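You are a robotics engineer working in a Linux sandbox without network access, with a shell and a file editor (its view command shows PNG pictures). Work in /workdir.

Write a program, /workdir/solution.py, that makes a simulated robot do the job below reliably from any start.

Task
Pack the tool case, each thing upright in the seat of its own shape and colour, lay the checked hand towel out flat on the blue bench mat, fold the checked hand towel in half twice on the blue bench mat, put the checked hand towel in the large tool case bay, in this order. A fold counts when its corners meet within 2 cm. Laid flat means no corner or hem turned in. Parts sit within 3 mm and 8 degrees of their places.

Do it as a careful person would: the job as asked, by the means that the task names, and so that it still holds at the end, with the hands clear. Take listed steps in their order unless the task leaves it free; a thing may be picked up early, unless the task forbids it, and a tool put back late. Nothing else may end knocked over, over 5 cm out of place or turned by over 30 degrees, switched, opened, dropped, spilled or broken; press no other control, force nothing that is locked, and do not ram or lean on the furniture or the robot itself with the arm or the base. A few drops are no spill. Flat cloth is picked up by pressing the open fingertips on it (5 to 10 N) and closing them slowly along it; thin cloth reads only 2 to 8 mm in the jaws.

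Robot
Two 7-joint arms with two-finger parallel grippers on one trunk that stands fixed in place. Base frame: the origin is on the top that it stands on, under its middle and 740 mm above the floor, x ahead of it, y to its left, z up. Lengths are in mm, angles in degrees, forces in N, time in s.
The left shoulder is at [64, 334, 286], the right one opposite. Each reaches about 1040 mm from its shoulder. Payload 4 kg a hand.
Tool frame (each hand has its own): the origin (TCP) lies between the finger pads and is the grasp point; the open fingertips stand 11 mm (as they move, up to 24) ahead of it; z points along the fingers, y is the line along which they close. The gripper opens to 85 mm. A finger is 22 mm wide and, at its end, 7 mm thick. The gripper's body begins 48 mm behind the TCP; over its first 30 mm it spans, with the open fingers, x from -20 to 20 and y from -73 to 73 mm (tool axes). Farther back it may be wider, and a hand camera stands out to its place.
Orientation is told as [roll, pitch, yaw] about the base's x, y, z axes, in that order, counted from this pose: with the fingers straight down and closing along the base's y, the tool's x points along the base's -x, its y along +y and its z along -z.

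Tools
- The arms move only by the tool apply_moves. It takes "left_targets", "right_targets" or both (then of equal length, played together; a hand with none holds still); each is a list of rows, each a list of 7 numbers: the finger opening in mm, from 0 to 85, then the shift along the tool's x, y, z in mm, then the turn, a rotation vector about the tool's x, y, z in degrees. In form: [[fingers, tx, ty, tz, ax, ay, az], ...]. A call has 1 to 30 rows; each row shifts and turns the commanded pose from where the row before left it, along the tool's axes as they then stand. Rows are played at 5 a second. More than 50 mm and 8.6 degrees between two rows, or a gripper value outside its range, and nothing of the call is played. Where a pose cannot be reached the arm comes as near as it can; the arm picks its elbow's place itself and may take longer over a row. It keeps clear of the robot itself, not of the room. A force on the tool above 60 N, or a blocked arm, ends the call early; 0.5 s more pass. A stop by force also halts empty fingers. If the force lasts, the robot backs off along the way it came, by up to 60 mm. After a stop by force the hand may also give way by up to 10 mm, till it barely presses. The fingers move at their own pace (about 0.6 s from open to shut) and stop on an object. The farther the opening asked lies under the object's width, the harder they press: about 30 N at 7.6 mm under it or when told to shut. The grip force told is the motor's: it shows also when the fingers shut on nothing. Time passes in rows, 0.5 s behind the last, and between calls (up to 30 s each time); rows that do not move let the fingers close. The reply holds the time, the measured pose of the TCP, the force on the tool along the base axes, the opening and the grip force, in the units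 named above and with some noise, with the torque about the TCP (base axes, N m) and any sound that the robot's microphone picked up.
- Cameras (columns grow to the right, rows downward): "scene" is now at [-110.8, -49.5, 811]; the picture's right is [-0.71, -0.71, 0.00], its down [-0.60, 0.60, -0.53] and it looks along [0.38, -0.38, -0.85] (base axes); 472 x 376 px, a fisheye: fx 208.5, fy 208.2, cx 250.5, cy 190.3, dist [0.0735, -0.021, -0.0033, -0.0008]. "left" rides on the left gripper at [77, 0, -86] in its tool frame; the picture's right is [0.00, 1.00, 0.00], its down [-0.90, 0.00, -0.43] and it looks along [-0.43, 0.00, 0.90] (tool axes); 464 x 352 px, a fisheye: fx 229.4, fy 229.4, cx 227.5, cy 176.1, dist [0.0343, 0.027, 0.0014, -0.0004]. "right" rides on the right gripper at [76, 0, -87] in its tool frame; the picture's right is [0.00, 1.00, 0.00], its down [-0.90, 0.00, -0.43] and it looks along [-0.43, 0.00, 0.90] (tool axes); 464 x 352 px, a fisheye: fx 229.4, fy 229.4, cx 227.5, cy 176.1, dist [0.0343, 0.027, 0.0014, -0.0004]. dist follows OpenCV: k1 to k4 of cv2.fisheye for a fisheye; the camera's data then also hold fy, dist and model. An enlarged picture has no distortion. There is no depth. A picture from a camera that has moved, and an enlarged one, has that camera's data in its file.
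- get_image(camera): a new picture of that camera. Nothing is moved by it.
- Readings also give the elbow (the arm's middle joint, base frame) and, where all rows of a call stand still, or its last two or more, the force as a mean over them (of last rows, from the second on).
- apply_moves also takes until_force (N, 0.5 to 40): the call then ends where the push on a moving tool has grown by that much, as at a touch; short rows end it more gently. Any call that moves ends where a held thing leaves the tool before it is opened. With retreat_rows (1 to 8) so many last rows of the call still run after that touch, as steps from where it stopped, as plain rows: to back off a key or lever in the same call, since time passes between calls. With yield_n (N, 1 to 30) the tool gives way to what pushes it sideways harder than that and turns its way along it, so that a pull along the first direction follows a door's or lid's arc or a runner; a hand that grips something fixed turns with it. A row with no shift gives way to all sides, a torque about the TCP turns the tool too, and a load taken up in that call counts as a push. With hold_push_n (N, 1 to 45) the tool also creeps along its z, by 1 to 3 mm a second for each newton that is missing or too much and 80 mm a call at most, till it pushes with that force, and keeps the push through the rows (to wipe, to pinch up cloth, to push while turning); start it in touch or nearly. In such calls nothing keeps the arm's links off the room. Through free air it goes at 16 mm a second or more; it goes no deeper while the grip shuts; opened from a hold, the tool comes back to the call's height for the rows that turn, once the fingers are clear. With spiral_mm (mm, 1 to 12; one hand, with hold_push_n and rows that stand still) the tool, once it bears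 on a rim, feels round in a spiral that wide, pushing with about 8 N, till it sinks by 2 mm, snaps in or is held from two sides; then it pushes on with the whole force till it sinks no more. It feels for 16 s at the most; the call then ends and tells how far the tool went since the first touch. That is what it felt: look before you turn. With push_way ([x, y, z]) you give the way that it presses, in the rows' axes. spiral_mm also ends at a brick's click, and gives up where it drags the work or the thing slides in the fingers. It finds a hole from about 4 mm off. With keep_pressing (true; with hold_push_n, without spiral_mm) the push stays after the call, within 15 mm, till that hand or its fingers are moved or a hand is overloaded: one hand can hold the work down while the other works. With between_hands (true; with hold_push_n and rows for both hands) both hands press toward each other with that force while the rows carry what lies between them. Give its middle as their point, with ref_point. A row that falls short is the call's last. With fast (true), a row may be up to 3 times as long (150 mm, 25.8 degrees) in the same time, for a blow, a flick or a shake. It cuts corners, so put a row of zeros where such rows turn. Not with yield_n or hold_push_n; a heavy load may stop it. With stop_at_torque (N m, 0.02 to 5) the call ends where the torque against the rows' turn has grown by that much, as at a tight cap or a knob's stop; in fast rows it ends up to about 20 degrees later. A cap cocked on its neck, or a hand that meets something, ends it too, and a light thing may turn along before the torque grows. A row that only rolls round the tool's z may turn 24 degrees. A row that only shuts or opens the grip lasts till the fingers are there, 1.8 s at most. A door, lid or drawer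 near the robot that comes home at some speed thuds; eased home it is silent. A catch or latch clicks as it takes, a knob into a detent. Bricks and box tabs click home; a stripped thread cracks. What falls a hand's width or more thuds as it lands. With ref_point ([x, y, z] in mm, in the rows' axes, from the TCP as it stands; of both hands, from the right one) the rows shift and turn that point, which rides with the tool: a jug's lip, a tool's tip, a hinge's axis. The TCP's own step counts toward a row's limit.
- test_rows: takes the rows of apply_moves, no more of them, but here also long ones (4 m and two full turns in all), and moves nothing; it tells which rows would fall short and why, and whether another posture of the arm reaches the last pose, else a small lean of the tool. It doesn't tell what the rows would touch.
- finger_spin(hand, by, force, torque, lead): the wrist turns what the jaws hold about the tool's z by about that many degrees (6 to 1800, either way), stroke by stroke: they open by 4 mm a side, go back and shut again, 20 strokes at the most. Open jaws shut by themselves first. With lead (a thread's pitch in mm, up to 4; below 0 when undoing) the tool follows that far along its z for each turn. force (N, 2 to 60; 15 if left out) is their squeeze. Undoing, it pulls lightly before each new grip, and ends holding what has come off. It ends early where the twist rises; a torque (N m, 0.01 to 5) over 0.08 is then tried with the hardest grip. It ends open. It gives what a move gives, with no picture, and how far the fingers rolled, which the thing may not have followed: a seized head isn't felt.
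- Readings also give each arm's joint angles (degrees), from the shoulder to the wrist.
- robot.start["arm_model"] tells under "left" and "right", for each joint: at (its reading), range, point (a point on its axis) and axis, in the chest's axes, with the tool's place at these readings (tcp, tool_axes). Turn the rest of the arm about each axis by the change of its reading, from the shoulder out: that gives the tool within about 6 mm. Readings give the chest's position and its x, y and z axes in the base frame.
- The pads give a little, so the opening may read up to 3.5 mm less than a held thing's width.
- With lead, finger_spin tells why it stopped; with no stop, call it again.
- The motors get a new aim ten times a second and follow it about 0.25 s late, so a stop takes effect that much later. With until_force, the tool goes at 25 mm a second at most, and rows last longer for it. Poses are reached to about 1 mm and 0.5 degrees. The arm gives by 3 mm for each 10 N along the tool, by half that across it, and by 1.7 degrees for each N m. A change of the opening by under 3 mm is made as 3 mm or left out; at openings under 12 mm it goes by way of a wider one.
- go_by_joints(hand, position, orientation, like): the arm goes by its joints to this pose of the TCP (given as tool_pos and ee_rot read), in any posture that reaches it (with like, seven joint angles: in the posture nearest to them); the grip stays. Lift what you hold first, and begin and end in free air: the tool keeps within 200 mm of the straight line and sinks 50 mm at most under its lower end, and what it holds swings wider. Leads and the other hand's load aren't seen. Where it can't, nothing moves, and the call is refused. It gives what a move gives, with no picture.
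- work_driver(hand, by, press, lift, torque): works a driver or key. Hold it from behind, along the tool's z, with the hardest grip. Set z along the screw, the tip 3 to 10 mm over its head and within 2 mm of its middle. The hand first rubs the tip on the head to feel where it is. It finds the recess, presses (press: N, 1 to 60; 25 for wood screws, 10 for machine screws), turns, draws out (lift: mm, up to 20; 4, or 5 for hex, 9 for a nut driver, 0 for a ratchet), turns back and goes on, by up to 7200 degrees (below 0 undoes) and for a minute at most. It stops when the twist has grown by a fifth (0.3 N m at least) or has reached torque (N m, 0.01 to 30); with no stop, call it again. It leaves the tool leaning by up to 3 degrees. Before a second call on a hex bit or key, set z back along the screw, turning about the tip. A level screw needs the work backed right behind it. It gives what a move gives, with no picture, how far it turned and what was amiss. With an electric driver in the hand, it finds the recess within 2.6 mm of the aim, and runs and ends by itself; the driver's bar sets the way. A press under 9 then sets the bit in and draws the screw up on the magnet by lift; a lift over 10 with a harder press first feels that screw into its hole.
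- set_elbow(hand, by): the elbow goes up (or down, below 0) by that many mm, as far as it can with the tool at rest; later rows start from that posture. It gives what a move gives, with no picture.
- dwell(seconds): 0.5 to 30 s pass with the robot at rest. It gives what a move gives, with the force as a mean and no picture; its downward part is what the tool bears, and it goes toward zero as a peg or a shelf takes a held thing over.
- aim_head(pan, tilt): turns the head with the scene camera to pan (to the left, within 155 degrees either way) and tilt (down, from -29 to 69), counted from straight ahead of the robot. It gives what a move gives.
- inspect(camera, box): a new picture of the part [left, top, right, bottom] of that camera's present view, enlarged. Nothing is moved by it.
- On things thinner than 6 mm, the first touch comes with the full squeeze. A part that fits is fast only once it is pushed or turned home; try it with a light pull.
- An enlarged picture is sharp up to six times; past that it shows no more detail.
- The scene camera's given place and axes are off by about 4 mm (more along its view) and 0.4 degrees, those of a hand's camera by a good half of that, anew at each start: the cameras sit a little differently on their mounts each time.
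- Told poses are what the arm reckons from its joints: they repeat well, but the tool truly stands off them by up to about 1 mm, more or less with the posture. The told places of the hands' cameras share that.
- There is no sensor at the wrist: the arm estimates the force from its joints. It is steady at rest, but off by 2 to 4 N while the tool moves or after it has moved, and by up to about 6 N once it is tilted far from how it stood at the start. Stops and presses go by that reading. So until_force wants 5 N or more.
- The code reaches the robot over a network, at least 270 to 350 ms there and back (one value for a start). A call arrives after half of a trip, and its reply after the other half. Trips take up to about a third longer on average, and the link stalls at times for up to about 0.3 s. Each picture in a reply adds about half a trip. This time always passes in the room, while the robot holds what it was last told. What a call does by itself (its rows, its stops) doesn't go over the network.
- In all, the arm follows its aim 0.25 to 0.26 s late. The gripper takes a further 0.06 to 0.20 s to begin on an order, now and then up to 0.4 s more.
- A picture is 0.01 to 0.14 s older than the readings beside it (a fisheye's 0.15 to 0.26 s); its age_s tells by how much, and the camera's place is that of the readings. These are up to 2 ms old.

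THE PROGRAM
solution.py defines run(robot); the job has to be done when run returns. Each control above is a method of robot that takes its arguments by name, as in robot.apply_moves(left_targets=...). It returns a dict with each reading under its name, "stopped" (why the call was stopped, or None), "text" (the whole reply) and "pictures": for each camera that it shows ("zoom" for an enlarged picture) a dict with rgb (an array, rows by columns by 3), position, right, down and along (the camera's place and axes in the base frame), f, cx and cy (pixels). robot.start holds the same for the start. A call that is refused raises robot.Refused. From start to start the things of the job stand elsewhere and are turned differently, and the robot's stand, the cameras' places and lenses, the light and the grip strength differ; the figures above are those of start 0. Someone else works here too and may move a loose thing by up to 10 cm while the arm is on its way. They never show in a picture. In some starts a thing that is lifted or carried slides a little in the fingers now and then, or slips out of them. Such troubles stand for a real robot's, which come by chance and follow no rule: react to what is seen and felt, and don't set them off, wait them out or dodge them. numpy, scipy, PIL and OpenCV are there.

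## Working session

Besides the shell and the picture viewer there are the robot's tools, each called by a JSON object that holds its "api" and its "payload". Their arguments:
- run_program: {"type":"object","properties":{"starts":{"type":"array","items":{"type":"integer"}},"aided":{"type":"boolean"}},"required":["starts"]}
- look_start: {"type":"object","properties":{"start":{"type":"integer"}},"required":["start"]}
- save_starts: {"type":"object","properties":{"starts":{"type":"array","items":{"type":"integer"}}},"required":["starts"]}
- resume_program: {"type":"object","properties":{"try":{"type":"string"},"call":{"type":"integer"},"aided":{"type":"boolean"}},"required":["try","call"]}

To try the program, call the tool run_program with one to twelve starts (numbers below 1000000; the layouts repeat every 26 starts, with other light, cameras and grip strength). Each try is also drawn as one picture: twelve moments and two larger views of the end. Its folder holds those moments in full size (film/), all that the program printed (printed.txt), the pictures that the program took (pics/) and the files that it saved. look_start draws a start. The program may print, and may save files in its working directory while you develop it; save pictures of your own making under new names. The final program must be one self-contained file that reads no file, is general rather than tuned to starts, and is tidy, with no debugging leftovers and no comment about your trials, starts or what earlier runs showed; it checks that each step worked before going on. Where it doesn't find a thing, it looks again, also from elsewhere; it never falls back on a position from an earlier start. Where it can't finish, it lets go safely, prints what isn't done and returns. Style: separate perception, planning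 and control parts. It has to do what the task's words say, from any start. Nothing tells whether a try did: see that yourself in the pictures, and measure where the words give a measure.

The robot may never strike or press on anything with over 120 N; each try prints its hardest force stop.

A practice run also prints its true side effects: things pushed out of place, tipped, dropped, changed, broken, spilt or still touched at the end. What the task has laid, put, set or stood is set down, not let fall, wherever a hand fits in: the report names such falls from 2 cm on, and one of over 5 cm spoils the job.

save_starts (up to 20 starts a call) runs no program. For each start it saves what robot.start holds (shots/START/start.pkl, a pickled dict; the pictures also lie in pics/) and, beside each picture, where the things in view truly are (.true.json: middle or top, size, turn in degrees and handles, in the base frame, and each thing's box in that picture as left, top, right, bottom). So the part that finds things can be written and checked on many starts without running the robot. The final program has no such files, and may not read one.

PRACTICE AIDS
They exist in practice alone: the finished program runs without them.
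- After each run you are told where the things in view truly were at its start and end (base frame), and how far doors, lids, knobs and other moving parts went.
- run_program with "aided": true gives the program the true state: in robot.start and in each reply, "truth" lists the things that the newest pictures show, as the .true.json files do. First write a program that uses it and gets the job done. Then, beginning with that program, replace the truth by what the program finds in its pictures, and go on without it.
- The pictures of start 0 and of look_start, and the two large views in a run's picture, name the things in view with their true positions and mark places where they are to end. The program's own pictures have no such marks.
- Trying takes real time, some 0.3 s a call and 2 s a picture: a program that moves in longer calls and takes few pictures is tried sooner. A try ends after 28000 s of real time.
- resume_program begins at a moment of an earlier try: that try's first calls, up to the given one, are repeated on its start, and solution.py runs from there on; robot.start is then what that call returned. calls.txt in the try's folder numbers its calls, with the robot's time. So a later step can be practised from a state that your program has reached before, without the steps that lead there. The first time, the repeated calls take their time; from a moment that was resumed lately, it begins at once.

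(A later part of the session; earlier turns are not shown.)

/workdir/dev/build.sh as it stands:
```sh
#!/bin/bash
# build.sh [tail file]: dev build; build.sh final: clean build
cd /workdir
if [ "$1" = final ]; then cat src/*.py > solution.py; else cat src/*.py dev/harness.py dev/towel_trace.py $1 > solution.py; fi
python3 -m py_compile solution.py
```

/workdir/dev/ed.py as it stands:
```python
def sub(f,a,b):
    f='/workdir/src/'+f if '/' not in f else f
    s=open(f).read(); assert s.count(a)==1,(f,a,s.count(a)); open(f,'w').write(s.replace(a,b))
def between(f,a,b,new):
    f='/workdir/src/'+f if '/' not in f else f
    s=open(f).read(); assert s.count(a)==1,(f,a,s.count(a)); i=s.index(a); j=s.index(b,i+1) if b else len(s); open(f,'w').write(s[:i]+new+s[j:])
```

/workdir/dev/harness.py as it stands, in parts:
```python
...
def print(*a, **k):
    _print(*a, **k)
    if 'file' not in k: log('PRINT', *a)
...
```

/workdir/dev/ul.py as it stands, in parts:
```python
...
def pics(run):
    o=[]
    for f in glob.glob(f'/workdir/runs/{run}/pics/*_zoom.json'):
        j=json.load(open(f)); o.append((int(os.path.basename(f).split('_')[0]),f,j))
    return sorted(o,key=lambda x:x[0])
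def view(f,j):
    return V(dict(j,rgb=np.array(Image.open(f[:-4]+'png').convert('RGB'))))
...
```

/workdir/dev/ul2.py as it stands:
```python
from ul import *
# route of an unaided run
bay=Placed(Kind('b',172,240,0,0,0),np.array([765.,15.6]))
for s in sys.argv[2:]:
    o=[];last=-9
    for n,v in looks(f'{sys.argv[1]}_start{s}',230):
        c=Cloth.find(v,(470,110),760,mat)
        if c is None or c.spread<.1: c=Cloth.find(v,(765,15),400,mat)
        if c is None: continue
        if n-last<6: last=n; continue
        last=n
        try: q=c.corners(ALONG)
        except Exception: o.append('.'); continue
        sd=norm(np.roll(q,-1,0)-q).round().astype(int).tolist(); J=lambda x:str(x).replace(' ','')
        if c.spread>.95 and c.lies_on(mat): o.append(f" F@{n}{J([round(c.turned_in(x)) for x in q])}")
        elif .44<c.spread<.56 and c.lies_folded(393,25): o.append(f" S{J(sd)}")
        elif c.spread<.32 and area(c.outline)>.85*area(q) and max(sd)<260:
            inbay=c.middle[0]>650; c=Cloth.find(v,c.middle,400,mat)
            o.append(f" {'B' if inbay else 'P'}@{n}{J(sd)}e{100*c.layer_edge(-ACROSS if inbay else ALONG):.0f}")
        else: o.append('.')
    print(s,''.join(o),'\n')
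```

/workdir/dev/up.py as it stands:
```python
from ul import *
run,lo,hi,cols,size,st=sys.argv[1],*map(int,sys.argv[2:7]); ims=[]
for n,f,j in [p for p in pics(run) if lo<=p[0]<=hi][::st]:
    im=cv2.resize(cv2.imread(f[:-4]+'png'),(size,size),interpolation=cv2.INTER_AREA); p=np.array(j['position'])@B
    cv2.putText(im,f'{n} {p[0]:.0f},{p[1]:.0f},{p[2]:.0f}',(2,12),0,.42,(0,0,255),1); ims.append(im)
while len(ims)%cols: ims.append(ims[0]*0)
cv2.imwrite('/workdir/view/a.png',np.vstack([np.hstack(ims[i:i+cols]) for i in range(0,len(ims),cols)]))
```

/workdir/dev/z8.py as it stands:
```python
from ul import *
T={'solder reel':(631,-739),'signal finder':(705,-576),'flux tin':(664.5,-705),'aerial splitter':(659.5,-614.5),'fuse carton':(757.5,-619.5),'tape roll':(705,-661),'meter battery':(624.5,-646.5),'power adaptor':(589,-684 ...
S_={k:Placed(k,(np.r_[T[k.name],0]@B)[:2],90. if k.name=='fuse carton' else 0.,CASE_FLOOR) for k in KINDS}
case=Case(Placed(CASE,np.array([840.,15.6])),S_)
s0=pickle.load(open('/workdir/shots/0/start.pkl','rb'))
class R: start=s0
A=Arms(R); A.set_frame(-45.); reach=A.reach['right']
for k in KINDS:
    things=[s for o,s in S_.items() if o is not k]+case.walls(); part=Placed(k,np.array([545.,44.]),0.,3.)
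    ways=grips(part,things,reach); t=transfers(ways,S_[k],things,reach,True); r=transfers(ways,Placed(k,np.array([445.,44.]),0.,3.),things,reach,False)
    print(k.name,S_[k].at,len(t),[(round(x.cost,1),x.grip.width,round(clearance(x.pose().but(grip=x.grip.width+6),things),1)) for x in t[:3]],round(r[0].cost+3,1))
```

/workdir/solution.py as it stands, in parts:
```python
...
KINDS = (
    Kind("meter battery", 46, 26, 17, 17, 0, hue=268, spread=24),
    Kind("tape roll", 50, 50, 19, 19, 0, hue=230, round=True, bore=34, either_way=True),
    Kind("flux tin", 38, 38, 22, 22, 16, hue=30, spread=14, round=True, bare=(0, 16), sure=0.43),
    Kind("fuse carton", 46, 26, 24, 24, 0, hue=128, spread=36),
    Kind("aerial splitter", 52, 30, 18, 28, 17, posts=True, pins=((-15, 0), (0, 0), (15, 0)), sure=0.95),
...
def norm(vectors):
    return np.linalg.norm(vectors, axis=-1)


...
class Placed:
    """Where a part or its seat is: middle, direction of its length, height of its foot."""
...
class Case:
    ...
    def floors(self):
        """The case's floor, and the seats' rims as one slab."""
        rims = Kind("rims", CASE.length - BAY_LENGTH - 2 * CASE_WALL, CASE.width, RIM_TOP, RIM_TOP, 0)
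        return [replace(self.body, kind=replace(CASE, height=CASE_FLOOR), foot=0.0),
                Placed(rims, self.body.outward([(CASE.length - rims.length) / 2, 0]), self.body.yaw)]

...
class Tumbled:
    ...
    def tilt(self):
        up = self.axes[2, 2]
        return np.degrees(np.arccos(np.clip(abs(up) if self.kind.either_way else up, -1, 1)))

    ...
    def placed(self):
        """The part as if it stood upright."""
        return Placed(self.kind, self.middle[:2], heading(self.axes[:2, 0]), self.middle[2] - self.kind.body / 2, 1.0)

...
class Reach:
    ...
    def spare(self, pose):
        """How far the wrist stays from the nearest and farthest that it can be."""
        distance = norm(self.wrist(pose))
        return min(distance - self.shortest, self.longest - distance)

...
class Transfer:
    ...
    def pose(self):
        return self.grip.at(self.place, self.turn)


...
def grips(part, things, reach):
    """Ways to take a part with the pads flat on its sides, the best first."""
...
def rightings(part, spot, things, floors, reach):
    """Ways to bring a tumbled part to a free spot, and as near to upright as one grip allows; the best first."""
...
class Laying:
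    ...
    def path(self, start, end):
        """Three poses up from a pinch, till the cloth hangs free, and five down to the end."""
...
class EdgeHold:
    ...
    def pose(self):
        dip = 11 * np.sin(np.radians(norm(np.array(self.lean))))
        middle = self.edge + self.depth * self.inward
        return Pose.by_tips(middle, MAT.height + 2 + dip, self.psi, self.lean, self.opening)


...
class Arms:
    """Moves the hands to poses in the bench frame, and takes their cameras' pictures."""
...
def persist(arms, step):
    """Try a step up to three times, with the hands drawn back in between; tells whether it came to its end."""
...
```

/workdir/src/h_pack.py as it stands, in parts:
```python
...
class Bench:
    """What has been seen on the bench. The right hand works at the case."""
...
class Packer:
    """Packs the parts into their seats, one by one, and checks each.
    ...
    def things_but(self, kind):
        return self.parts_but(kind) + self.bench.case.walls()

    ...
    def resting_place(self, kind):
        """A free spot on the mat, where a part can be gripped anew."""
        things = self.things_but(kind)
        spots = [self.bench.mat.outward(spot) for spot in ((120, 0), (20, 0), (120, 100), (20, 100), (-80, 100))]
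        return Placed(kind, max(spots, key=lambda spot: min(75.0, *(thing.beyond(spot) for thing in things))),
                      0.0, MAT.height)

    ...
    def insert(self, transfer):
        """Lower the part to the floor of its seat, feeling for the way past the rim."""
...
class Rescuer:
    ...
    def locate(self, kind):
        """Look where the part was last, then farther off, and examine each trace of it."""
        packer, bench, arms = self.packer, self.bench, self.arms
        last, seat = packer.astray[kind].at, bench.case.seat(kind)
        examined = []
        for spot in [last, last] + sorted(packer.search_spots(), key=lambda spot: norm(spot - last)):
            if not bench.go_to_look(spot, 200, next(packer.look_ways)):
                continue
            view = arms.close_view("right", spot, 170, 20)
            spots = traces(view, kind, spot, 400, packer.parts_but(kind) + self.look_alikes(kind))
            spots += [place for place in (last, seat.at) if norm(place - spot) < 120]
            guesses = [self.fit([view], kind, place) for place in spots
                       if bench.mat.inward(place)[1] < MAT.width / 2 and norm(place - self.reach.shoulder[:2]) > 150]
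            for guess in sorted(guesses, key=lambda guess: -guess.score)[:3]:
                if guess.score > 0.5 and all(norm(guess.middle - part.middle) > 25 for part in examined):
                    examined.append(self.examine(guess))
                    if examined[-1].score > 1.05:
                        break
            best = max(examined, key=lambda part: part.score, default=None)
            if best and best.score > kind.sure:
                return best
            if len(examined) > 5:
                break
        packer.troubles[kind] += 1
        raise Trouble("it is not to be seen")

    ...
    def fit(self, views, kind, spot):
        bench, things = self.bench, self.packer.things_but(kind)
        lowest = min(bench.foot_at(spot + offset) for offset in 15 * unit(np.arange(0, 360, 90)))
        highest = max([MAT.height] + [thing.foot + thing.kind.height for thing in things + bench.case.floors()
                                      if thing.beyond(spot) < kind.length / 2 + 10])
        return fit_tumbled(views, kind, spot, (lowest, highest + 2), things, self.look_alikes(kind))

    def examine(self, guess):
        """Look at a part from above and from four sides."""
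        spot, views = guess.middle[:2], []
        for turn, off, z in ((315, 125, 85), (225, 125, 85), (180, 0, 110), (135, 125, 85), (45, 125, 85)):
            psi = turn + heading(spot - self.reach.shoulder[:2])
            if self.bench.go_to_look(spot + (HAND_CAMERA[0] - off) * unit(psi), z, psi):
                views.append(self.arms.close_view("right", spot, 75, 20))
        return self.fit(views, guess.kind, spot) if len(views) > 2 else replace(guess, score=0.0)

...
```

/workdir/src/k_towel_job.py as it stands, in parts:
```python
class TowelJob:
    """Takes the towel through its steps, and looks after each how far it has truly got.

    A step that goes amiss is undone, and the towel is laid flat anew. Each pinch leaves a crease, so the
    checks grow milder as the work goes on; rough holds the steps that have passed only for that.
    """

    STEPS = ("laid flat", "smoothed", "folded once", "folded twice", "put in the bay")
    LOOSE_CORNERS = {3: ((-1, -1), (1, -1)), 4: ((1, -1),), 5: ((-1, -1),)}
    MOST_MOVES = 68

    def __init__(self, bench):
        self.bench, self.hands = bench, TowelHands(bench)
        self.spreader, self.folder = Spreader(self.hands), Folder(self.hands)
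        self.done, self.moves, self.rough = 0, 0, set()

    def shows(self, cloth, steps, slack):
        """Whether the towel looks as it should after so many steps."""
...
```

{"api": "run_program", "payload": {"starts": [316,325,327,328,329,330,331,332,333,334,335,336]}}

```text
start 316: the program ran to its end; ended at 2907 s after 1439 calls; force stops 0; side effects: none; picture: runs/125_start316/film.png
truly, at the start (base frame, mm): solder reel middle [238.0, -555.0, 15.0], turned 25.0 degrees; signal finder middle [226.0, -458.0, 17.0], turned 139.0 degrees; flux tin middle [379.0, -594.0, 11.0], turned 162.0 degrees; aerial splitter middle [161.0, -483.0, 14.0], turned 138.0 degrees; fuse carton middle [413.0, -667.0, 12.0], turned 30.0 degrees; tape roll middle [446.0, -738.0, 10.0], turned -50.0 degrees; meter battery middle [519.0, -757.0, 9.0], turned 53.0 degrees; power adaptor middle [572.0, -847.0, 23.0], turned 123.0 degrees; checked hand towel middle [736.0, -211.0, 25.0], its own corners [[736.0, -272.0, 1.0], [607.0, -192.0, 2.0], [699.0, -164.0, 23.0], [861.0, -226.0, 52.0]], 21% lying open; blue bench mat top [332.0, -269.0, 3.0], turned -45.0 degrees; large tool case bay top [552.0, -530.0, 5.0], turned -45.0 degrees
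truly, at the end (base frame, mm): solder reel middle [630.0, -740.0, 20.0], turned 9.0 degrees; signal finder middle [705.0, -575.0, 22.0], turned -45.0 degrees; flux tin middle [664.0, -705.0, 16.0], turned 117.0 degrees; aerial splitter middle [658.0, -614.0, 19.0], turned 135.0 degrees; fuse carton middle [757.0, -620.0, 17.0], turned -45.0 degrees; tape roll middle [705.0, -662.0, 15.0], turned -50.0 degrees; meter battery middle [623.0, -647.0, 14.0], turned 135.0 degrees; power adaptor middle [587.0, -684.0, 28.0], turned 135.0 degrees; checked hand towel middle [550.0, -531.0, 11.0], its own corners [[437.0, -536.0, 14.0], [442.0, -547.0, 19.0], [441.0, -547.0, 6.0], [442.0, -544.0, 7.0]], 25% lying open; blue bench mat top [332.0, -269.0, 3.0], turned -45.0 degrees; large tool case bay top [552.0, -530.0, 5.0], turned -45.0 degrees; tool case middle [605.0, -583.0, 18.0], turned -45.0 degrees
solder reel: a move was stopped: stopped in row 4 (right hand): the held thing left the tool; the commanded pose is now the measured one
aerial splitter: a move was stopped: stopped in row 6 (right hand): the held thing left the tool; the commanded pose is now the measured one
aerial splitter: a move was stopped: stopped in row 1 (right hand): the held thing left the tool; the commanded pose is now the measured one
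The case is packed, and the folded towel lies in its bay.

start 325: the program ran to its end; ended at 995 s after 525 calls; force stops 0; side effects: none; picture: runs/125_start325/film.png
truly, at the start (base frame, mm): solder reel middle [187.0, -425.0, 15.0], turned 133.0 degrees; signal finder middle [281.0, -545.0, 17.0], turned 20.0 degrees; flux tin middle [477.0, -703.0, 11.0], turned 48.0 degrees; aerial splitter middle [392.0, -608.0, 14.0], turned 131.0 degrees; fuse carton middle [382.0, -689.0, 12.0], turned -40.0 degrees; tape roll middle [430.0, -755.0, 10.0], turned 39.0 degrees; meter battery middle [543.0, -776.0, 9.0], turned 51.0 degrees; power adaptor middle [583.0, -828.0, 23.0], turned 44.0 degrees; checked hand towel middle [683.0, -181.0, 21.0], its own corners [[669.0, -244.0, 1.0], [560.0, -153.0, 2.0], [652.0, -105.0, 7.0], [774.0, -171.0, 1.0]], 24% lying open; blue bench mat top [332.0, -269.0, 3.0], turned -45.0 degrees; large tool case bay top [552.0, -530.0, 5.0], turned -45.0 degrees
truly, at the end (base frame, mm): solder reel middle [630.0, -739.0, 20.0], turned -137.0 degrees; signal finder middle [705.0, -575.0, 22.0], turned -45.0 degrees; flux tin middle [664.0, -705.0, 16.0], turned 42.0 degrees; aerial splitter middle [658.0, -614.0, 19.0], turned 135.0 degrees; fuse carton middle [756.0, -618.0, 17.0], turned -45.0 degrees; tape roll middle [705.0, -660.0, 15.0], turned 38.0 degrees; meter battery middle [624.0, -646.0, 14.0], turned -45.0 degrees; power adaptor middle [589.0, -685.0, 28.0], turned -45.0 degrees; checked hand towel middle [551.0, -528.0, 9.0], its own corners [[437.0, -545.0, 6.0], [442.0, -544.0, 8.0], [436.0, -538.0, 9.0], [440.0, -538.0, 11.0]], 26% lying open; blue bench mat top [332.0,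 -269.0, 3.0], turned -45.0 degrees; large tool case bay top [552.0, -530.0, 5.0], turned -45.0 degrees; tool case middle [605.0, -583.0, 18.0], turned -45.0 degrees
meter battery: the fingers came down on something
flux tin: a move was stopped: stopped in row 6 (right hand): the held thing left the tool; the commanded pose is now the measured one
The case is packed, and the folded towel lies in its bay.

start 327: the program ran to its end; ended at 1076 s after 577 calls; force stops 0; side effects: none; picture: runs/125_start327/film.png
truly, at the start (base frame, mm): solder reel middle [206.0, -445.0, 15.0], turned 4.0 degrees; signal finder middle [249.0, -516.0, 17.0], turned 45.0 degrees; flux tin middle [349.0, -559.0, 11.0], turned 72.0 degrees; aerial splitter middle [308.0, -617.0, 14.0], turned -62.0 degrees; fuse carton middle [358.0, -672.0, 12.0], turned 53.0 degrees; tape roll middle [423.0, -730.0, 10.0], turned -45.0 degrees; meter battery middle [507.0, -778.0, 9.0], turned 57.0 degrees; power adaptor middle [585.0, -815.0, 23.0], turned -62.0 degrees; checked hand towel middle [692.0, -292.0, 19.0], its own corners [[651.0, -366.0, 1.0], [577.0, -237.0, 2.0], [642.0, -231.0, 19.0], [774.0, -297.0, 4.0]], 25% lying open; blue bench mat top [332.0, -269.0, 3.0], turned -45.0 degrees; large tool case bay top [552.0, -530.0, 5.0], turned -45.0 degrees
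truly, at the end (base frame, mm): solder reel middle [630.0, -738.0, 20.0], turned 65.0 degrees; signal finder middle [705.0, -576.0, 22.0], turned -45.0 degrees; flux tin middle [665.0, -705.0, 16.0], turned 39.0 degrees; aerial splitter middle [659.0, -614.0, 19.0], turned -45.0 degrees; fuse carton middle [757.0, -619.0, 17.0], turned 135.0 degrees; tape roll middle [705.0, -660.0, 15.0], turned -46.0 degrees; meter battery middle [624.0, -646.0, 14.0], turned 135.0 degrees; power adaptor middle [589.0, -685.0, 28.0], turned -45.0 degrees; checked hand towel middle [549.0, -531.0, 10.0], its own corners [[437.0, -539.0, 12.0], [446.0, -536.0, 19.0], [431.0, -545.0, 6.0], [440.0, -539.0, 10.0]], 26% lying open; blue bench mat top [332.0, -269.0, 3.0], turned -45.0 degrees; large tool case bay top [552.0, -530.0, 5.0], turned -45.0 degrees; tool case middle [605.0, -583.0, 18.0], turned -45.0 degrees
flux tin: the fingers did not close on it as they should
The case is packed, and the folded towel lies in its bay.

start 328: the program ran to its end; ended at 728 s after 409 calls; force stops 0; side effects: none; picture: runs/125_start328/film.png
truly, at the start (base frame, mm): solder reel middle [178.0, -443.0, 15.0], turned 13.0 degrees; signal finder middle [231.0, -520.0, 17.0], turned 121.0 degrees; flux tin middle [329.0, -572.0, 11.0], turned -42.0 degrees; aerial splitter middle [368.0, -646.0, 14.0], turned 55.0 degrees; fuse carton middle [426.0, -657.0, 12.0], turned -43.0 degrees; tape roll middle [453.0, -726.0, 10.0], turned 31.0 degrees; meter battery middle [495.0, -806.0, 9.0], turned 150.0 degrees; power adaptor middle [558.0, -789.0, 23.0], turned 141.0 degrees; checked hand towel middle [710.0, -246.0, 25.0], its own corners [[720.0, -344.0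, 1.0], [593.0, -245.0, 2.0], [668.0, -194.0, 42.0], [835.0, -270.0, 1.0]], 23% lying open; blue bench mat top [332.0, -269.0, 3.0], turned -45.0 degrees; large tool case bay top [552.0, -530.0, 5.0], turned -45.0 degrees
truly, at the end (base frame, mm): solder reel middle [630.0, -739.0, 20.0], turned 103.0 degrees; signal finder middle [704.0, -575.0, 22.0], turned 135.0 degrees; flux tin middle [664.0, -705.0, 16.0], turned -41.0 degrees; aerial splitter middle [659.0, -615.0, 19.0], turned 135.0 degrees; fuse carton middle [757.0, -619.0, 17.0], turned -45.0 degrees; tape roll middle [704.0, -659.0, 15.0], turned 30.0 degrees; meter battery middle [625.0, -647.0, 14.0], turned 136.0 degrees; power adaptor middle [589.0, -684.0, 28.0], turned 135.0 degrees; checked hand towel middle [547.0, -526.0, 9.0], its own corners [[431.0, -542.0, 6.0], [434.0, -541.0, 9.0], [433.0, -541.0, 11.0], [440.0, -535.0, 12.0]], 26% lying open; blue bench mat top [332.0, -269.0, 3.0], turned -45.0 degrees; large tool case bay top [552.0, -530.0, 5.0], turned -45.0 degrees; tool case middle [605.0, -583.0, 18.0], turned -45.0 degrees
towel, to be laid flat: the fingers hold no cloth
towel, to be laid flat: the fingers hold no cloth
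The case is packed, and the folded towel lies in its bay.

start 329: the program ran to its end; ended at 3149 s after 1592 calls; force stops 0; side effects: none; picture: runs/125_start329/film.png
truly, at the start (base frame, mm): solder reel middle [159.0, -451.0, 15.0], turned 137.0 degrees; signal finder middle [213.0, -491.0, 17.0], turned -139.0 degrees; flux tin middle [288.0, -569.0, 11.0], turned 16.0 degrees; aerial splitter middle [326.0, -650.0, 14.0], turned -45.0 degrees; fuse carton middle [386.0, -610.0, 12.0], turned -111.0 degrees; tape roll middle [469.0, -723.0, 10.0], turned -30.0 degrees; meter battery middle [494.0, -800.0, 9.0], turned -104.0 degrees; power adaptor middle [559.0, -858.0, 23.0], turned -26.0 degrees; checked hand towel middle [715.0, -250.0, 17.0], its own corners [[707.0, -314.0, 1.0], [596.0, -223.0, 1.0], [638.0, -197.0, 25.0], [821.0, -236.0, 2.0]], 27% lying open; blue bench mat top [332.0, -269.0, 3.0], turned -45.0 degrees; large tool case bay top [552.0, -530.0, 5.0], turned -45.0 degrees
truly, at the end (base frame, mm): solder reel middle [631.0, -739.0, 20.0], turned 47.0 degrees; signal finder middle [705.0, -576.0, 22.0], turned 135.0 degrees; flux tin middle [665.0, -705.0, 16.0], turned 8.0 degrees; aerial splitter middle [660.0, -614.0, 19.0], turned -45.0 degrees; fuse carton middle [758.0, -620.0, 17.0], turned -45.0 degrees; tape roll middle [705.0, -660.0, 15.0], turned -30.0 degrees; meter battery middle [624.0, -646.0, 14.0], turned -45.0 degrees; power adaptor middle [588.0, -684.0, 28.0], turned -45.0 degrees; checked hand towel middle [342.0, -247.0, 6.0], its own corners [[575.0, -283.0, 8.0], [391.0, -476.0, 15.0], [110.0, -203.0, 4.0], [279.0, -47.0, 23.0]], 94% lying open; blue bench mat top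 [332.0, -269.0, 3.0], turned -45.0 degrees; large tool case bay top [552.0, -530.0, 5.0], turned -45.0 degrees
flux tin: the fingers did not close on it as they should
towel, to be laid flat: it is not where it was
towel, to be laid flat: it is not where it was
towel, to be laid flat: it is not where it was
towel, to be laid flat: the fingers hold no cloth
towel, to be laid flat: the fingers hold no cloth
Not done: the towel is not laid flat; the towel is not smoothed; the towel is not folded once; the towel is not folded twice; the towel is not put in the bay.

start 330: the program ran to its end; ended at 1476 s after 743 calls; force stops 0; side effects: none; picture: runs/125_start330/film.png
truly, at the start (base frame, mm): solder reel middle [144.0, -467.0, 15.0], turned 69.0 degrees; signal finder middle [316.0, -567.0, 17.0], turned 70.0 degrees; flux tin middle [210.0, -493.0, 11.0], turned -139.0 degrees; aerial splitter middle [532.0, -749.0, 14.0], turned 147.0 degrees; fuse carton middle [381.0, -638.0, 12.0], turned 40.0 degrees; tape roll middle [435.0, -717.0, 10.0], turned -55.0 degrees; meter battery middle [493.0, -798.0, 9.0], turned -108.0 degrees; power adaptor middle [591.0, -820.0, 23.0], turned 50.0 degrees; checked hand towel middle [649.0, -187.0, 21.0], its own corners [[639.0, -249.0, 1.0], [526.0, -161.0, 2.0], [628.0, -120.0, 40.0], [738.0, -275.0, 3.0]], 25% lying open; blue bench mat top [332.0, -269.0, 3.0], turned -45.0 degrees; large tool case bay top [552.0, -530.0, 5.0], turned -45.0 degrees
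truly, at the end (base frame, mm): solder reel middle [630.0, -739.0, 20.0], turned -22.0 degrees; signal finder middle [704.0, -575.0, 22.0], turned 135.0 degrees; flux tin middle [665.0, -705.0, 16.0], turned -34.0 degrees; aerial splitter middle [659.0, -615.0, 19.0], turned 135.0 degrees; fuse carton middle [758.0, -620.0, 17.0], turned -45.0 degrees; tape roll middle [704.0, -660.0, 15.0], turned -55.0 degrees; meter battery middle [624.0, -646.0, 14.0], turned -45.0 degrees; power adaptor middle [588.0, -684.0, 28.0], turned 135.0 degrees; checked hand towel middle [552.0, -528.0, 10.0], its own corners [[438.0, -537.0, 14.0], [443.0, -540.0, 15.0], [441.0, -543.0, 6.0], [442.0, -541.0, 8.0]], 26% lying open; blue bench mat top [332.0, -269.0, 3.0], turned -45.0 degrees; large tool case bay top [552.0, -530.0, 5.0], turned -45.0 degrees; tool case middle [605.0, -583.0, 18.0], turned -45.0 degrees
meter battery: the fingers did not close on it as they should
The case is packed, and the folded towel lies in its bay.

start 331: the program ran to its end; ended at 1531 s after 870 calls; force stops 0; side effects: none; picture: runs/125_start331/film.png
truly, at the start (base frame, mm): solder reel middle [173.0, -479.0, 15.0], turned 142.0 degrees; signal finder middle [229.0, -514.0, 17.0], turned 47.0 degrees; flux tin middle [323.0, -554.0, 11.0], turned 145.0 degrees; aerial splitter middle [338.0, -642.0, 14.0], turned 43.0 degrees; fuse carton middle [378.0, -684.0, 12.0], turned 119.0 degrees; tape roll middle [440.0, -751.0, 10.0], turned 142.0 degrees; meter battery middle [530.0, -774.0, 9.0], turned 96.0 degrees; power adaptor middle [565.0, -856.0, 23.0], turned -152.0 degrees; checked hand towel middle [706.0, -243.0, 21.0], its own corners [[712.0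, -314.0, 1.0], [575.0, -259.0, 2.0], [649.0, -197.0, 23.0], [806.0, -188.0, 1.0]], 25% lying open; blue bench mat top [332.0, -269.0, 3.0], turned -45.0 degrees; large tool case bay top [552.0, -530.0, 5.0], turned -45.0 degrees
truly, at the end (base frame, mm): solder reel middle [131.0, -447.0, 15.0], turned 145.0 degrees; signal finder middle [705.0, -576.0, 22.0], turned -45.0 degrees; flux tin middle [663.0, -704.0, 16.0], turned 145.0 degrees; aerial splitter middle [659.0, -614.0, 19.0], turned -45.0 degrees; fuse carton middle [757.0, -620.0, 17.0], turned 135.0 degrees; tape roll middle [704.0, -660.0, 15.0], turned 142.0 degrees; meter battery middle [624.0, -645.0, 14.0], turned 135.0 degrees; power adaptor middle [590.0, -684.0, 28.0], turned 135.0 degrees; checked hand towel middle [544.0, -532.0, 10.0], its own corners [[429.0, -546.0, 13.0], [439.0, -541.0, 18.0], [429.0, -548.0, 7.0], [430.0, -545.0, 8.0]], 26% lying open; blue bench mat top [332.0, -269.0, 3.0], turned -45.0 degrees; large tool case bay top [552.0, -530.0, 5.0], turned -45.0 degrees; tool case middle [605.0, -583.0, 18.0], turned -45.0 degrees
solder reel: the fingers did not close on it as they should
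solder reel: it is not to be seen
solder reel: it is not to be seen
solder reel: it is not to be seen
towel, to be laid flat: the fingers hold no cloth
Not done: the solder reel is not packed.

start 332: the program ran to its end; ended at 1772 s after 929 calls; force stops 0; side effects: none; picture: runs/125_start332/film.png
truly, at the start (base frame, mm): solder reel middle [242.0, -517.0, 15.0], turned 61.0 degrees; signal finder middle [181.0, -440.0, 17.0], turned 74.0 degrees; flux tin middle [304.0, -573.0, 11.0], turned -116.0 degrees; aerial splitter middle [365.0, -598.0, 14.0], turned -131.0 degrees; fuse carton middle [433.0, -664.0, 12.0], turned 125.0 degrees; tape roll middle [467.0, -737.0, 10.0], turned -60.0 degrees; meter battery middle [521.0, -777.0, 9.0], turned 37.0 degrees; power adaptor middle [576.0, -831.0, 23.0], turned 59.0 degrees; checked hand towel middle [663.0, -221.0, 17.0], its own corners [[668.0, -278.0, 1.0], [542.0, -229.0, 1.0], [585.0, -169.0, 6.0], [771.0, -147.0, -11.0]], 29% lying open; blue bench mat top [332.0, -269.0, 3.0], turned -45.0 degrees; large tool case bay top [552.0, -530.0, 5.0], turned -45.0 degrees; tool case middle [605.0, -583.0, 18.0], turned -45.0 degrees
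truly, at the end (base frame, mm): solder reel middle [628.0, -738.0, 20.0], turned 31.0 degrees; signal finder middle [704.0, -576.0, 22.0], turned -45.0 degrees; flux tin middle [662.0, -705.0, 16.0], turned -117.0 degrees; aerial splitter middle [658.0, -615.0, 19.0], turned -45.0 degrees; fuse carton middle [756.0, -620.0, 17.0], turned 135.0 degrees; tape roll middle [703.0, -661.0, 15.0], turned -47.0 degrees; meter battery middle [622.0, -646.0, 14.0], turned -45.0 degrees; power adaptor middle [586.0, -684.0, 28.0], turned 135.0 degrees; checked hand towel middle [547.0, -527.0, 13.0], its own corners [[435.0, -535.0, 14.0], [445.0, -538.0, 13.0], [438.0, -538.0, 6.0], [446.0, -548.0, 8.0]], 23% lying open; blue bench mat top [332.0, -269.0, 3.0], turned -45.0 degrees; large tool case bay top [551.0, -529.0, 5.0], turned -45.0 degrees; tool case middle [603.0, -583.0, 18.0], turned -45.0 degrees
tape roll: the fingers did not close on it as they should
fuse carton: it didn't go into its seat
power adaptor: a move was stopped: stopped in row 5 (right hand): the held thing left the tool; the commanded pose is now the measured one
power adaptor: a move was stopped: stopped in row 3 (right hand): the held thing left the tool; the commanded pose is now the measured one
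towel, to be laid flat: the fingers hold no cloth
towel, to be folded twice: the fingers hold no cloth
The case is packed, and the folded towel lies in its bay.

start 333: the program ran to its end; ended at 1345 s after 722 calls; force stops 0; side effects: none; picture: runs/125_start333/film.png
truly, at the start (base frame, mm): solder reel middle [195.0, -539.0, 15.0], turned 109.0 degrees; signal finder middle [165.0, -433.0, 17.0], turned -172.0 degrees; flux tin middle [310.0, -557.0, 11.0], turned -43.0 degrees; aerial splitter middle [254.0, -506.0, 14.0], turned 16.0 degrees; fuse carton middle [359.0, -654.0, 12.0], turned 69.0 degrees; tape roll middle [480.0, -743.0, 10.0], turned -41.0 degrees; meter battery middle [570.0, -773.0, 9.0], turned 134.0 degrees; power adaptor middle [550.0, -850.0, 23.0], turned -30.0 degrees; checked hand towel middle [712.0, -272.0, 23.0], its own corners [[687.0, -334.0, 2.0], [583.0, -238.0, 2.0], [693.0, -216.0, 24.0], [830.0, -296.0, 1.0]], 22% lying open; blue bench mat top [332.0, -269.0, 3.0], turned -45.0 degrees; large tool case bay top [552.0, -530.0, 5.0], turned -45.0 degrees
truly, at the end (base frame, mm): solder reel middle [631.0, -739.0, 20.0], turned 79.0 degrees; signal finder middle [705.0, -575.0, 22.0], turned -45.0 degrees; flux tin middle [664.0, -704.0, 16.0], turned -100.0 degrees; aerial splitter middle [660.0, -614.0, 19.0], turned -45.0 degrees; fuse carton middle [758.0, -619.0, 17.0], turned 136.0 degrees; tape roll middle [704.0, -660.0, 15.0], turned -41.0 degrees; meter battery middle [624.0, -646.0, 14.0], turned 135.0 degrees; power adaptor middle [589.0, -685.0, 28.0], turned -45.0 degrees; checked hand towel middle [551.0, -527.0, 12.0], its own corners [[442.0, -534.0, 7.0],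 [443.0, -538.0, 6.0], [441.0, -540.0, 22.0], [441.0, -537.0, 8.0]], 23% lying open; blue bench mat top [332.0, -269.0, 3.0], turned -45.0 degrees; large tool case bay top [552.0, -530.0, 5.0], turned -45.0 degrees; tool case middle [605.0, -583.0, 18.0], turned -45.0 degrees
flux tin: a move was stopped: stopped in row 11 (right hand): the held thing left the tool; the commanded pose is now the measured one
flux tin: a move was stopped: stopped in row 10 (right hand): the held thing left the tool; the commanded pose is now the measured one
flux tin: a move was stopped: stopped in row 4 (right hand): the held thing left the tool; the commanded pose is now the measured one
aerial splitter: the fingers did not close on it as they should
towel, to be laid flat: the fingers hold no cloth
The case is packed, and the folded towel lies in its bay.

start 334: the program ran to its end; ended at 3169 s after 1597 calls; force stops 0; side effects: none; picture: runs/125_start334/film.png
truly, at the start (base frame, mm): solder reel middle [160.0, -375.0, 15.0], turned 119.0 degrees; signal finder middle [281.0, -532.0, 17.0], turned 45.0 degrees; flux tin middle [209.0, -469.0, 11.0], turned -24.0 degrees; aerial splitter middle [549.0, -761.0, 14.0], turned 53.0 degrees; fuse carton middle [368.0, -621.0, 12.0], turned -62.0 degrees; tape roll middle [466.0, -725.0, 10.0], turned -82.0 degrees; meter battery middle [503.0, -805.0, 9.0], turned 134.0 degrees; power adaptor middle [574.0, -825.0, 23.0], turned 52.0 degrees; checked hand towel middle [654.0, -186.0, 19.0], its own corners [[652.0, -258.0, 1.0], [518.0, -201.0, 2.0], [593.0, -143.0, 18.0], [767.0, -150.0, 1.0]], 28% lying open; blue bench mat top [332.0, -269.0, 3.0], turned -45.0 degrees; large tool case bay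 top [552.0, -530.0, 5.0], turned -45.0 degrees
truly, at the end (base frame, mm): solder reel middle [628.0, -739.0, 20.0], turned -180.0 degrees; signal finder middle [703.0, -577.0, 22.0], turned -45.0 degrees; flux tin middle [664.0, -705.0, 16.0], turned 67.0 degrees; aerial splitter middle [658.0, -614.0, 19.0], turned 134.0 degrees; fuse carton middle [754.0, -619.0, 17.0], turned -45.0 degrees; tape roll middle [704.0, -661.0, 15.0], turned -81.0 degrees; meter battery middle [623.0, -646.0, 14.0], turned 135.0 degrees; power adaptor middle [586.0, -684.0, 28.0], turned 135.0 degrees; checked hand towel middle [348.0, -255.0, 5.0], its own corners [[111.0, -206.0, 4.0], [309.0, -27.0, 14.0], [582.0, -301.0, 4.0], [391.0, -488.0, 4.0]], 100% lying open; blue bench mat top [332.0, -269.0, 3.0], turned -45.0 degrees; large tool case bay top [551.0, -530.0, 5.0], turned -45.0 degrees
fuse carton: the fingers did not close on it as they should
towel, to be laid flat: the fingers hold no cloth
Not done: the towel is not smoothed; the towel is not folded once; the towel is not folded twice; the towel is not put in the bay.

start 335: the program ran to its end; ended at 1311 s after 723 calls; force stops 0; side effects: none; picture: runs/125_start335/film.png
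truly, at the start (base frame, mm): solder reel middle [173.0, -417.0, 15.0], turned -93.0 degrees; signal finder middle [244.0, -508.0, 17.0], turned 17.0 degrees; flux tin middle [375.0, -582.0, 11.0], turned -139.0 degrees; aerial splitter middle [306.0, -613.0, 14.0], turned -160.0 degrees; fuse carton middle [439.0, -711.0, 12.0], turned 113.0 degrees; tape roll middle [470.0, -785.0, 10.0], turned 112.0 degrees; meter battery middle [538.0, -748.0, 9.0], turned 92.0 degrees; power adaptor middle [568.0, -824.0, 23.0], turned -154.0 degrees; checked hand towel middle [713.0, -187.0, 24.0], its own corners [[728.0, -272.0, 1.0], [586.0, -213.0, 2.0], [663.0, -126.0, 23.0], [730.0, -200.0, 45.0]], 23% lying open; blue bench mat top [332.0, -269.0, 3.0], turned -45.0 degrees; large tool case bay top [552.0, -530.0, 5.0], turned -45.0 degrees
truly, at the end (base frame, mm): solder reel middle [630.0, -740.0, 20.0], turned -48.0 degrees; signal finder middle [704.0, -575.0, 22.0], turned -44.0 degrees; flux tin middle [665.0, -705.0, 16.0], turned 176.0 degrees; aerial splitter middle [659.0, -614.0, 19.0], turned 135.0 degrees; fuse carton middle [757.0, -619.0, 17.0], turned 135.0 degrees; tape roll middle [705.0, -660.0, 15.0], turned 112.0 degrees; meter battery middle [624.0, -647.0, 14.0], turned 136.0 degrees; power adaptor middle [589.0, -684.0, 28.0], turned 135.0 degrees; checked hand towel middle [551.0, -529.0, 11.0], its own corners [[436.0, -537.0, 20.0], [440.0, -538.0, 16.0], [445.0, -545.0, 27.0], [446.0, -557.0, 13.0]], 25% lying open; blue bench mat top [332.0, -269.0, 3.0], turned -45.0 degrees; large tool case bay top [552.0, -530.0, 5.0], turned -45.0 degrees; tool case middle [605.0, -583.0, 18.0], turned -45.0 degrees
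towel, to be laid flat: a move was stopped: stopped in row 3 (right hand): the held thing left the tool; the commanded pose is now the measured one
towel, to be laid flat: the fingers hold no cloth
towel, to be laid flat: the fingers hold no cloth
The case is packed, and the folded towel lies in its bay.

start 336: the program ran to its end; ended at 847 s after 452 calls; force stops 0; side effects: none; picture: runs/125_start336/film.png
truly, at the start (base frame, mm): solder reel middle [168.0, -433.0, 15.0], turned 125.0 degrees; signal finder middle [229.0, -505.0, 17.0], turned 48.0 degrees; flux tin middle [384.0, -625.0, 11.0], turned 109.0 degrees; aerial splitter middle [281.0, -562.0, 14.0], turned -155.0 degrees; fuse carton middle [414.0, -677.0, 12.0], turned -45.0 degrees; tape roll middle [470.0, -718.0, 10.0], turned -25.0 degrees; meter battery middle [509.0, -791.0, 9.0], turned 55.0 degrees; power adaptor middle [565.0, -816.0, 23.0], turned 48.0 degrees; checked hand towel middle [687.0, -207.0, 21.0], its own corners [[694.0, -305.0, 1.0], [556.0, -215.0, 2.0], [624.0, -142.0, 8.0], [807.0, -172.0, 25.0]], 28% lying open; blue bench mat top [332.0, -269.0, 3.0], turned -45.0 degrees; large tool case bay top [552.0, -530.0, 5.0], turned -45.0 degrees
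truly, at the end (base frame, mm): solder reel middle [626.0, -739.0, 20.0], turned -130.0 degrees; signal finder middle [701.0, -575.0, 22.0], turned -45.0 degrees; flux tin middle [661.0, -704.0, 16.0], turned 109.0 degrees; aerial splitter middle [656.0, -614.0, 19.0], turned 135.0 degrees; fuse carton middle [753.0, -620.0, 17.0], turned -45.0 degrees; tape roll middle [702.0, -660.0, 15.0], turned -25.0 degrees; meter battery middle [621.0, -645.0, 14.0], turned 135.0 degrees; power adaptor middle [586.0, -683.0, 28.0], turned 135.0 degrees; checked hand towel middle [547.0, -525.0, 9.0], its own corners [[432.0, -533.0, 7.0], [434.0, -543.0, 6.0], [438.0, -539.0, 20.0], [437.0, -541.0, 8.0]], 26% lying open; blue bench mat top [332.0, -269.0, 3.0], turned -45.0 degrees; large tool case bay top [549.0, -529.0, 5.0], turned -45.0 degrees; tool case middle [602.0, -583.0, 18.0], turned -45.0 degrees
The case is packed, and the folded towel lies in its bay.
```

```bash
cd /workdir/dev; (timeout 100 python3 ul2.py 125 329 > /tmp/a.txt &  timeout 100 python3 ul2.py 125 334 > /tmp/b.txt; wait); cat /tmp/a.txt /tmp/b.txt; ls ../runs/125_start331/pics | grep zoom.png | sort -n | head -60 | cut -d_ -f1 | tr '\n' ' '; python3 up.py 125_start331 50 330 10 160 1
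```

```text
329  B@298[144,248,130,199]e2500..... F@425[4,16,6,5].. F@484[1,5,11,4] F@505[4,4,11,1] S[401,139,396,140] P@549[201,140,202,138]e717 B@568[162,183,132,179]e702.......... F@785[1,8,5,0] F@800[11,7,5,1] S[397,137,399,139] P@844[201,146,201,136]e727 B@863[147,197,136,167]e733.... F@960[4,1,2,4] F@975[13,2,1,3] S[401,138,394,140] P@1026[211,163,197,139]e845..... F@1153[7,8,4,5]. F@1187[3,7,4,1] S[401,138,401,137] P@1246[225,150,199,138]e1531........... F@1481[6,2,6,6] F@1504[7,11,4,4] F@1519[8,11,3,3] S[400,137,394,136] P@1569[207,134,202,140]e1488.. F@1629[5,2,5,22] F@1653[13,1,6,20] F@1671[6,2,5,12] 

334  P@350[137,229,146,216]e1982 P@365[122,234,157,191]e1337.... F@469[5,2,3,9] S[395,135,390,135] P@524[207,144,200,131]e1046.... F@625[2,9,5,7] F@639[2,16,5,8]. F@675[3,10,5,4] S[393,137,388,138] P@728[198,138,199,138]e818 B@747[141,189,133,169]e944.... F@845[4,3,4,2] S[395,136,390,137] P@903[203,146,199,129]e687..... F@1020[5,9,5,8] F@1034[5,15,5,8]. F@1069[5,8,5,7] F@1083[3,16,6,7]. F@1118[5,8,5,9] F@1132[4,16,5,9] S[395,137,386,137] P@1176[200,138,198,136]e587 B@1194[134,227,120,214]e503.......... F@1427[0,1,13,7] F@1441[1,1,13,7] S[395,133,391,137] P@1491[200,157,203,133]e733........ F@1675[6,5,5,2] 

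011 016 021 025 031 036 041 046 050 056 066 074 080 089 100 105 112 121 125 135 145 150 157 165 169 182 186 191 196 200 206 210 214 219 224 230 234 239 244 249 254 258 262 267 271 275 280 284 289 294 298 305 309 313 317 322 326 331 335 340 
```

View /workdir/view/a.png

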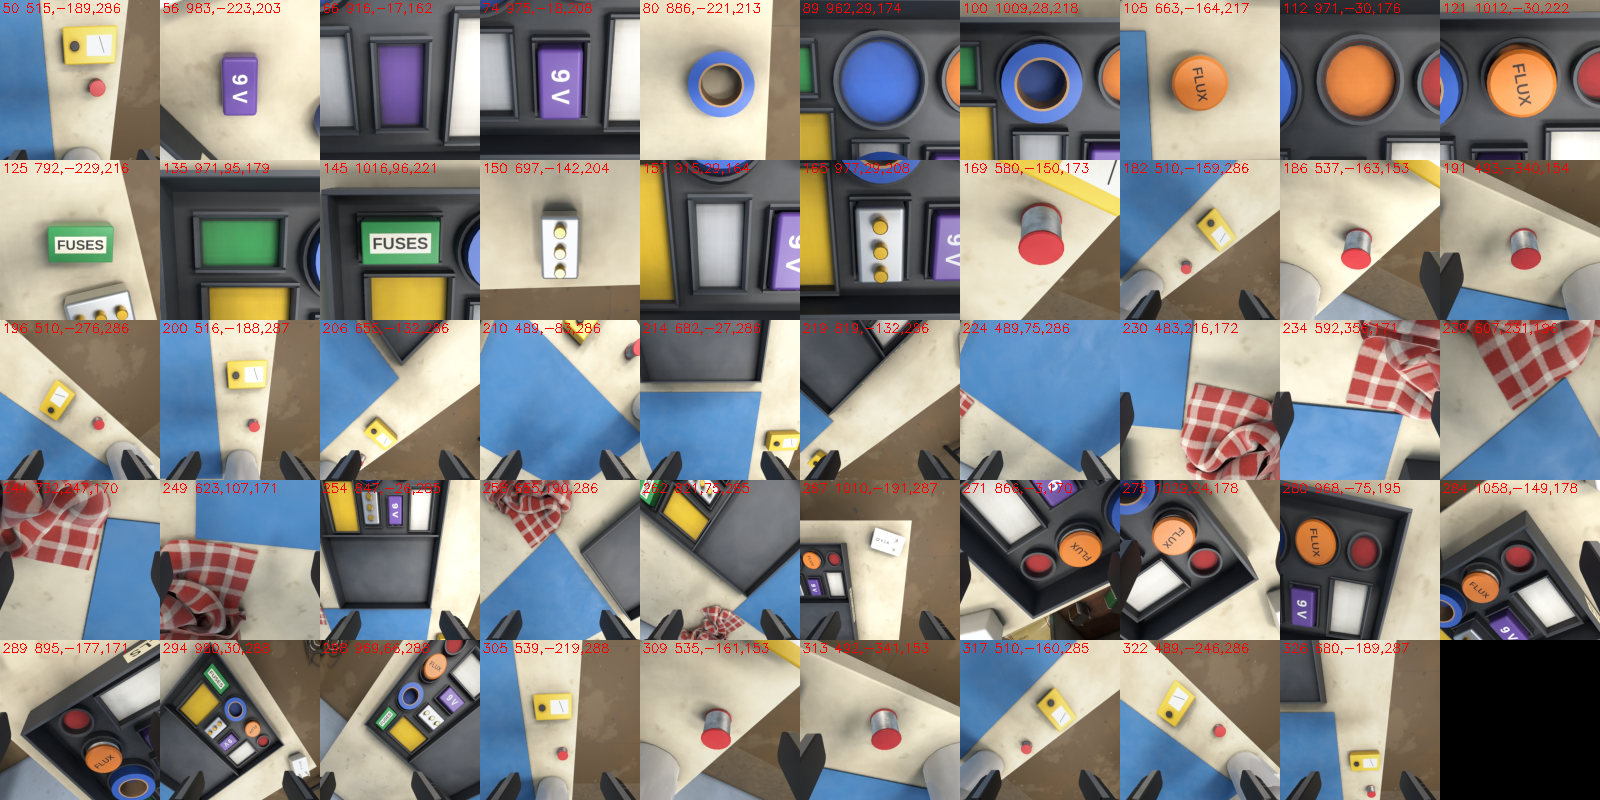

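```bash
cd /workdir && python3 - <<'E'
import sys; sys.path.insert(0,'dev')
from ed import *
sub('h_pack.py','norm(place - self.reach.shoulder[:2]) > 150]','norm(place - self.reach.shoulder[:2]) > 115]')
sub('h_pack.py','examined.append(self.examine(guess))','examined.append(self.examine(guess, view))')
sub('h_pack.py','''    def examine(self, guess):
        """Look at a part from above and from four sides."""
''','''    def examine(self, guess, overview):
        """Look at a part from above and from four sides; beside the arm, the overview has to stand in for some."""
''')
sub('h_pack.py','''        return self.fit(views, guess.kind, spot) if len(views) > 2''','''        if len(views) < 3:
            views.append(overview)
        return self.fit(views, guess.kind, spot) if len(views) > 2''')
sub('k_towel_job.py','MOST_MOVES = 68','MOST_MOVES = 100')
E
cd dev; cat > z15.py <<'E'
exec(open('/workdir/dev/z8.py').read().split("for k in KINDS:")[0])
K={k.name:k for k in KINDS}; kind=K['solder reel']
b=Bench(A); b.mat=mat; b.case=case; pk=Packer(b)
pk.packed={k for k in KINDS if k.name not in('solder reel','signal finder','power adaptor')}
pk.loose[K['signal finder']]=Placed(K['signal finder'],np.array([525.,-201.]),92.)
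Vw={n:view(f,j) for n,f,j in pics('125_start331') if n in(182,186,191,305,309,313)}
for ns in((186,191,182),(309,313,305)):
    p=pk.rescuer.fit([Vw[n] for n in ns],kind,np.array([412.,-220.]))
    print(p.middle,round(p.tilt(),1),round(p.score,2),p.placed().foot)
things=pk.things_but(kind)
ways=rightings(p,pk.resting_place(kind),things,[mat,*case.floors()],reach)
print(len(ways),[(round(w.cost,1),w.pick.lean.round().tolist(),round(w.pick.psi),round(reach.spare(w.pick)),round(w.after.tilt())) for w in ways[:40:4]])
print([(round(w.cost,1),w.pose.lean.round().tolist(),round(w.pose.psi)) for w in grips(p.placed(),things,reach)[:4]])
E
timeout 60 python3 z15.py; cd ..; dev/build.sh final; awk 'length>120' solution.py; cp solution.py dev/final_candidate.py
```

```text
[ 409.97 -225.02   15.18] 0.4 2.0 0.18159419605895266
[ 411.12 -226.05   16.25] 0.4 2.06 1.249814979314813
355 [(np.float64(3.2), [-32.0, -17.0], 207, 68, 0), (np.float64(3.3), [-36.0, 2.0], 177, 86, 0), (np.float64(3.3), [-32.0, -17.0], 207, 68, 0), (np.float64(3.4), [-32.0, -17.0], 207, 66, 0), (np.float64(3.4), [-16.0, 32.0], 117, 61, 0), (np.float64(3.4), [-36.0, 2.0], 177, 88, 0), (np.float64(3.5), [-36.0, 2.0], 177, 86, 0), (np.float64(3.6), [-32.0, -17.0], 207, 68, 0), (np.float64(3.6), [-30.0, 19.0], 147, 83, 0), (np.float64(3.6), [-30.0, 19.0], 147, 88, 0)]
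[(np.float64(1.1), [-31.0, 8.0], 165), (np.float64(1.2), [-32.0, 0.0], 180), (np.float64(1.2), [-28.0, 16.0], 150), (np.float64(1.2), [-31.0, -8.0], 195)]
```

```bash
cd /workdir && cp dev/final_candidate.py solution.py && cat >> solution.py <<'E'


class _Stop(BaseException):
    pass


class _Counted:
    def __init__(self, robot):
        self.r, self.n, self.start, self.Refused = robot, 0, robot.start, robot.Refused

    def __getattr__(self, name):
        self.n += 1
        if self.n > 400:
            raise RuntimeError("call limit of the packing-only check")
        return getattr(self.r, name)


def run(robot):
    arms = Arms(_Counted(robot))
    bench = Bench(arms)
    persist(arms, bench.survey)
    packer = Packer(bench)
    persist(arms, packer.run)
    print("unpacked:", [kind.name for kind in KINDS if kind not in packer.packed])
    raise RuntimeError("end of the packing-only check")
E
python3 -m py_compile solution.py
```

```text
(no output)
```

{"api": "run_program", "payload": {"starts": [331], "aided": true}}

```text
start 331: the program crashed; ended at 392 s after 236 calls; force stops 0; side effects: none; picture: runs/126_start331/film.png
truly, at the start (base frame, mm): solder reel middle [173.0, -479.0, 15.0], turned 142.0 degrees; signal finder middle [229.0, -514.0, 17.0], turned 47.0 degrees; flux tin middle [323.0, -554.0, 11.0], turned 145.0 degrees; aerial splitter middle [338.0, -642.0, 14.0], turned 43.0 degrees; fuse carton middle [378.0, -684.0, 12.0], turned 119.0 degrees; tape roll middle [440.0, -751.0, 10.0], turned 142.0 degrees; meter battery middle [530.0, -774.0, 9.0], turned 96.0 degrees; power adaptor middle [565.0, -856.0, 23.0], turned -152.0 degrees; checked hand towel middle [706.0, -243.0, 21.0], its own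 corners [[712.0, -314.0, 1.0], [575.0, -259.0, 2.0], [649.0, -197.0, 23.0], [806.0, -188.0, 1.0]], 25% lying open; blue bench mat top [332.0, -269.0, 3.0], turned -45.0 degrees; large tool case bay top [552.0, -530.0, 5.0], turned -45.0 degrees
truly, at the end (base frame, mm): solder reel middle [630.0, -738.0, 20.0], turned 53.0 degrees; signal finder middle [704.0, -575.0, 22.0], turned -44.0 degrees; flux tin middle [665.0, -705.0, 16.0], turned 136.0 degrees; aerial splitter middle [659.0, -615.0, 19.0], turned -45.0 degrees; fuse carton middle [757.0, -619.0, 17.0], turned 135.0 degrees; tape roll middle [705.0, -661.0, 15.0], turned 141.0 degrees; meter battery middle [624.0, -646.0, 14.0], turned 135.0 degrees; power adaptor middle [590.0, -685.0, 28.0], turned 135.0 degrees; checked hand towel middle [706.0, -243.0, 21.0], its own corners [[712.0, -314.0, 1.0], [575.0, -259.0, 2.0], [649.0, -197.0, 23.0], [806.0, -188.0, 1.0]], 25% lying open; blue bench mat top [332.0, -269.0, 3.0], turned -45.0 degrees; large tool case bay top [552.0, -530.0, 5.0], turned -45.0 degrees; tool case middle [605.0, -583.0, 18.0], turned -45.0 degrees
flux tin: the fingers did not close on it as they should
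unpacked: []
Traceback (most recent call last):
  File "solution.py", line 2727, in run
    raise RuntimeError("end of the packing-only check")
RuntimeError: end of the packing-only check
```

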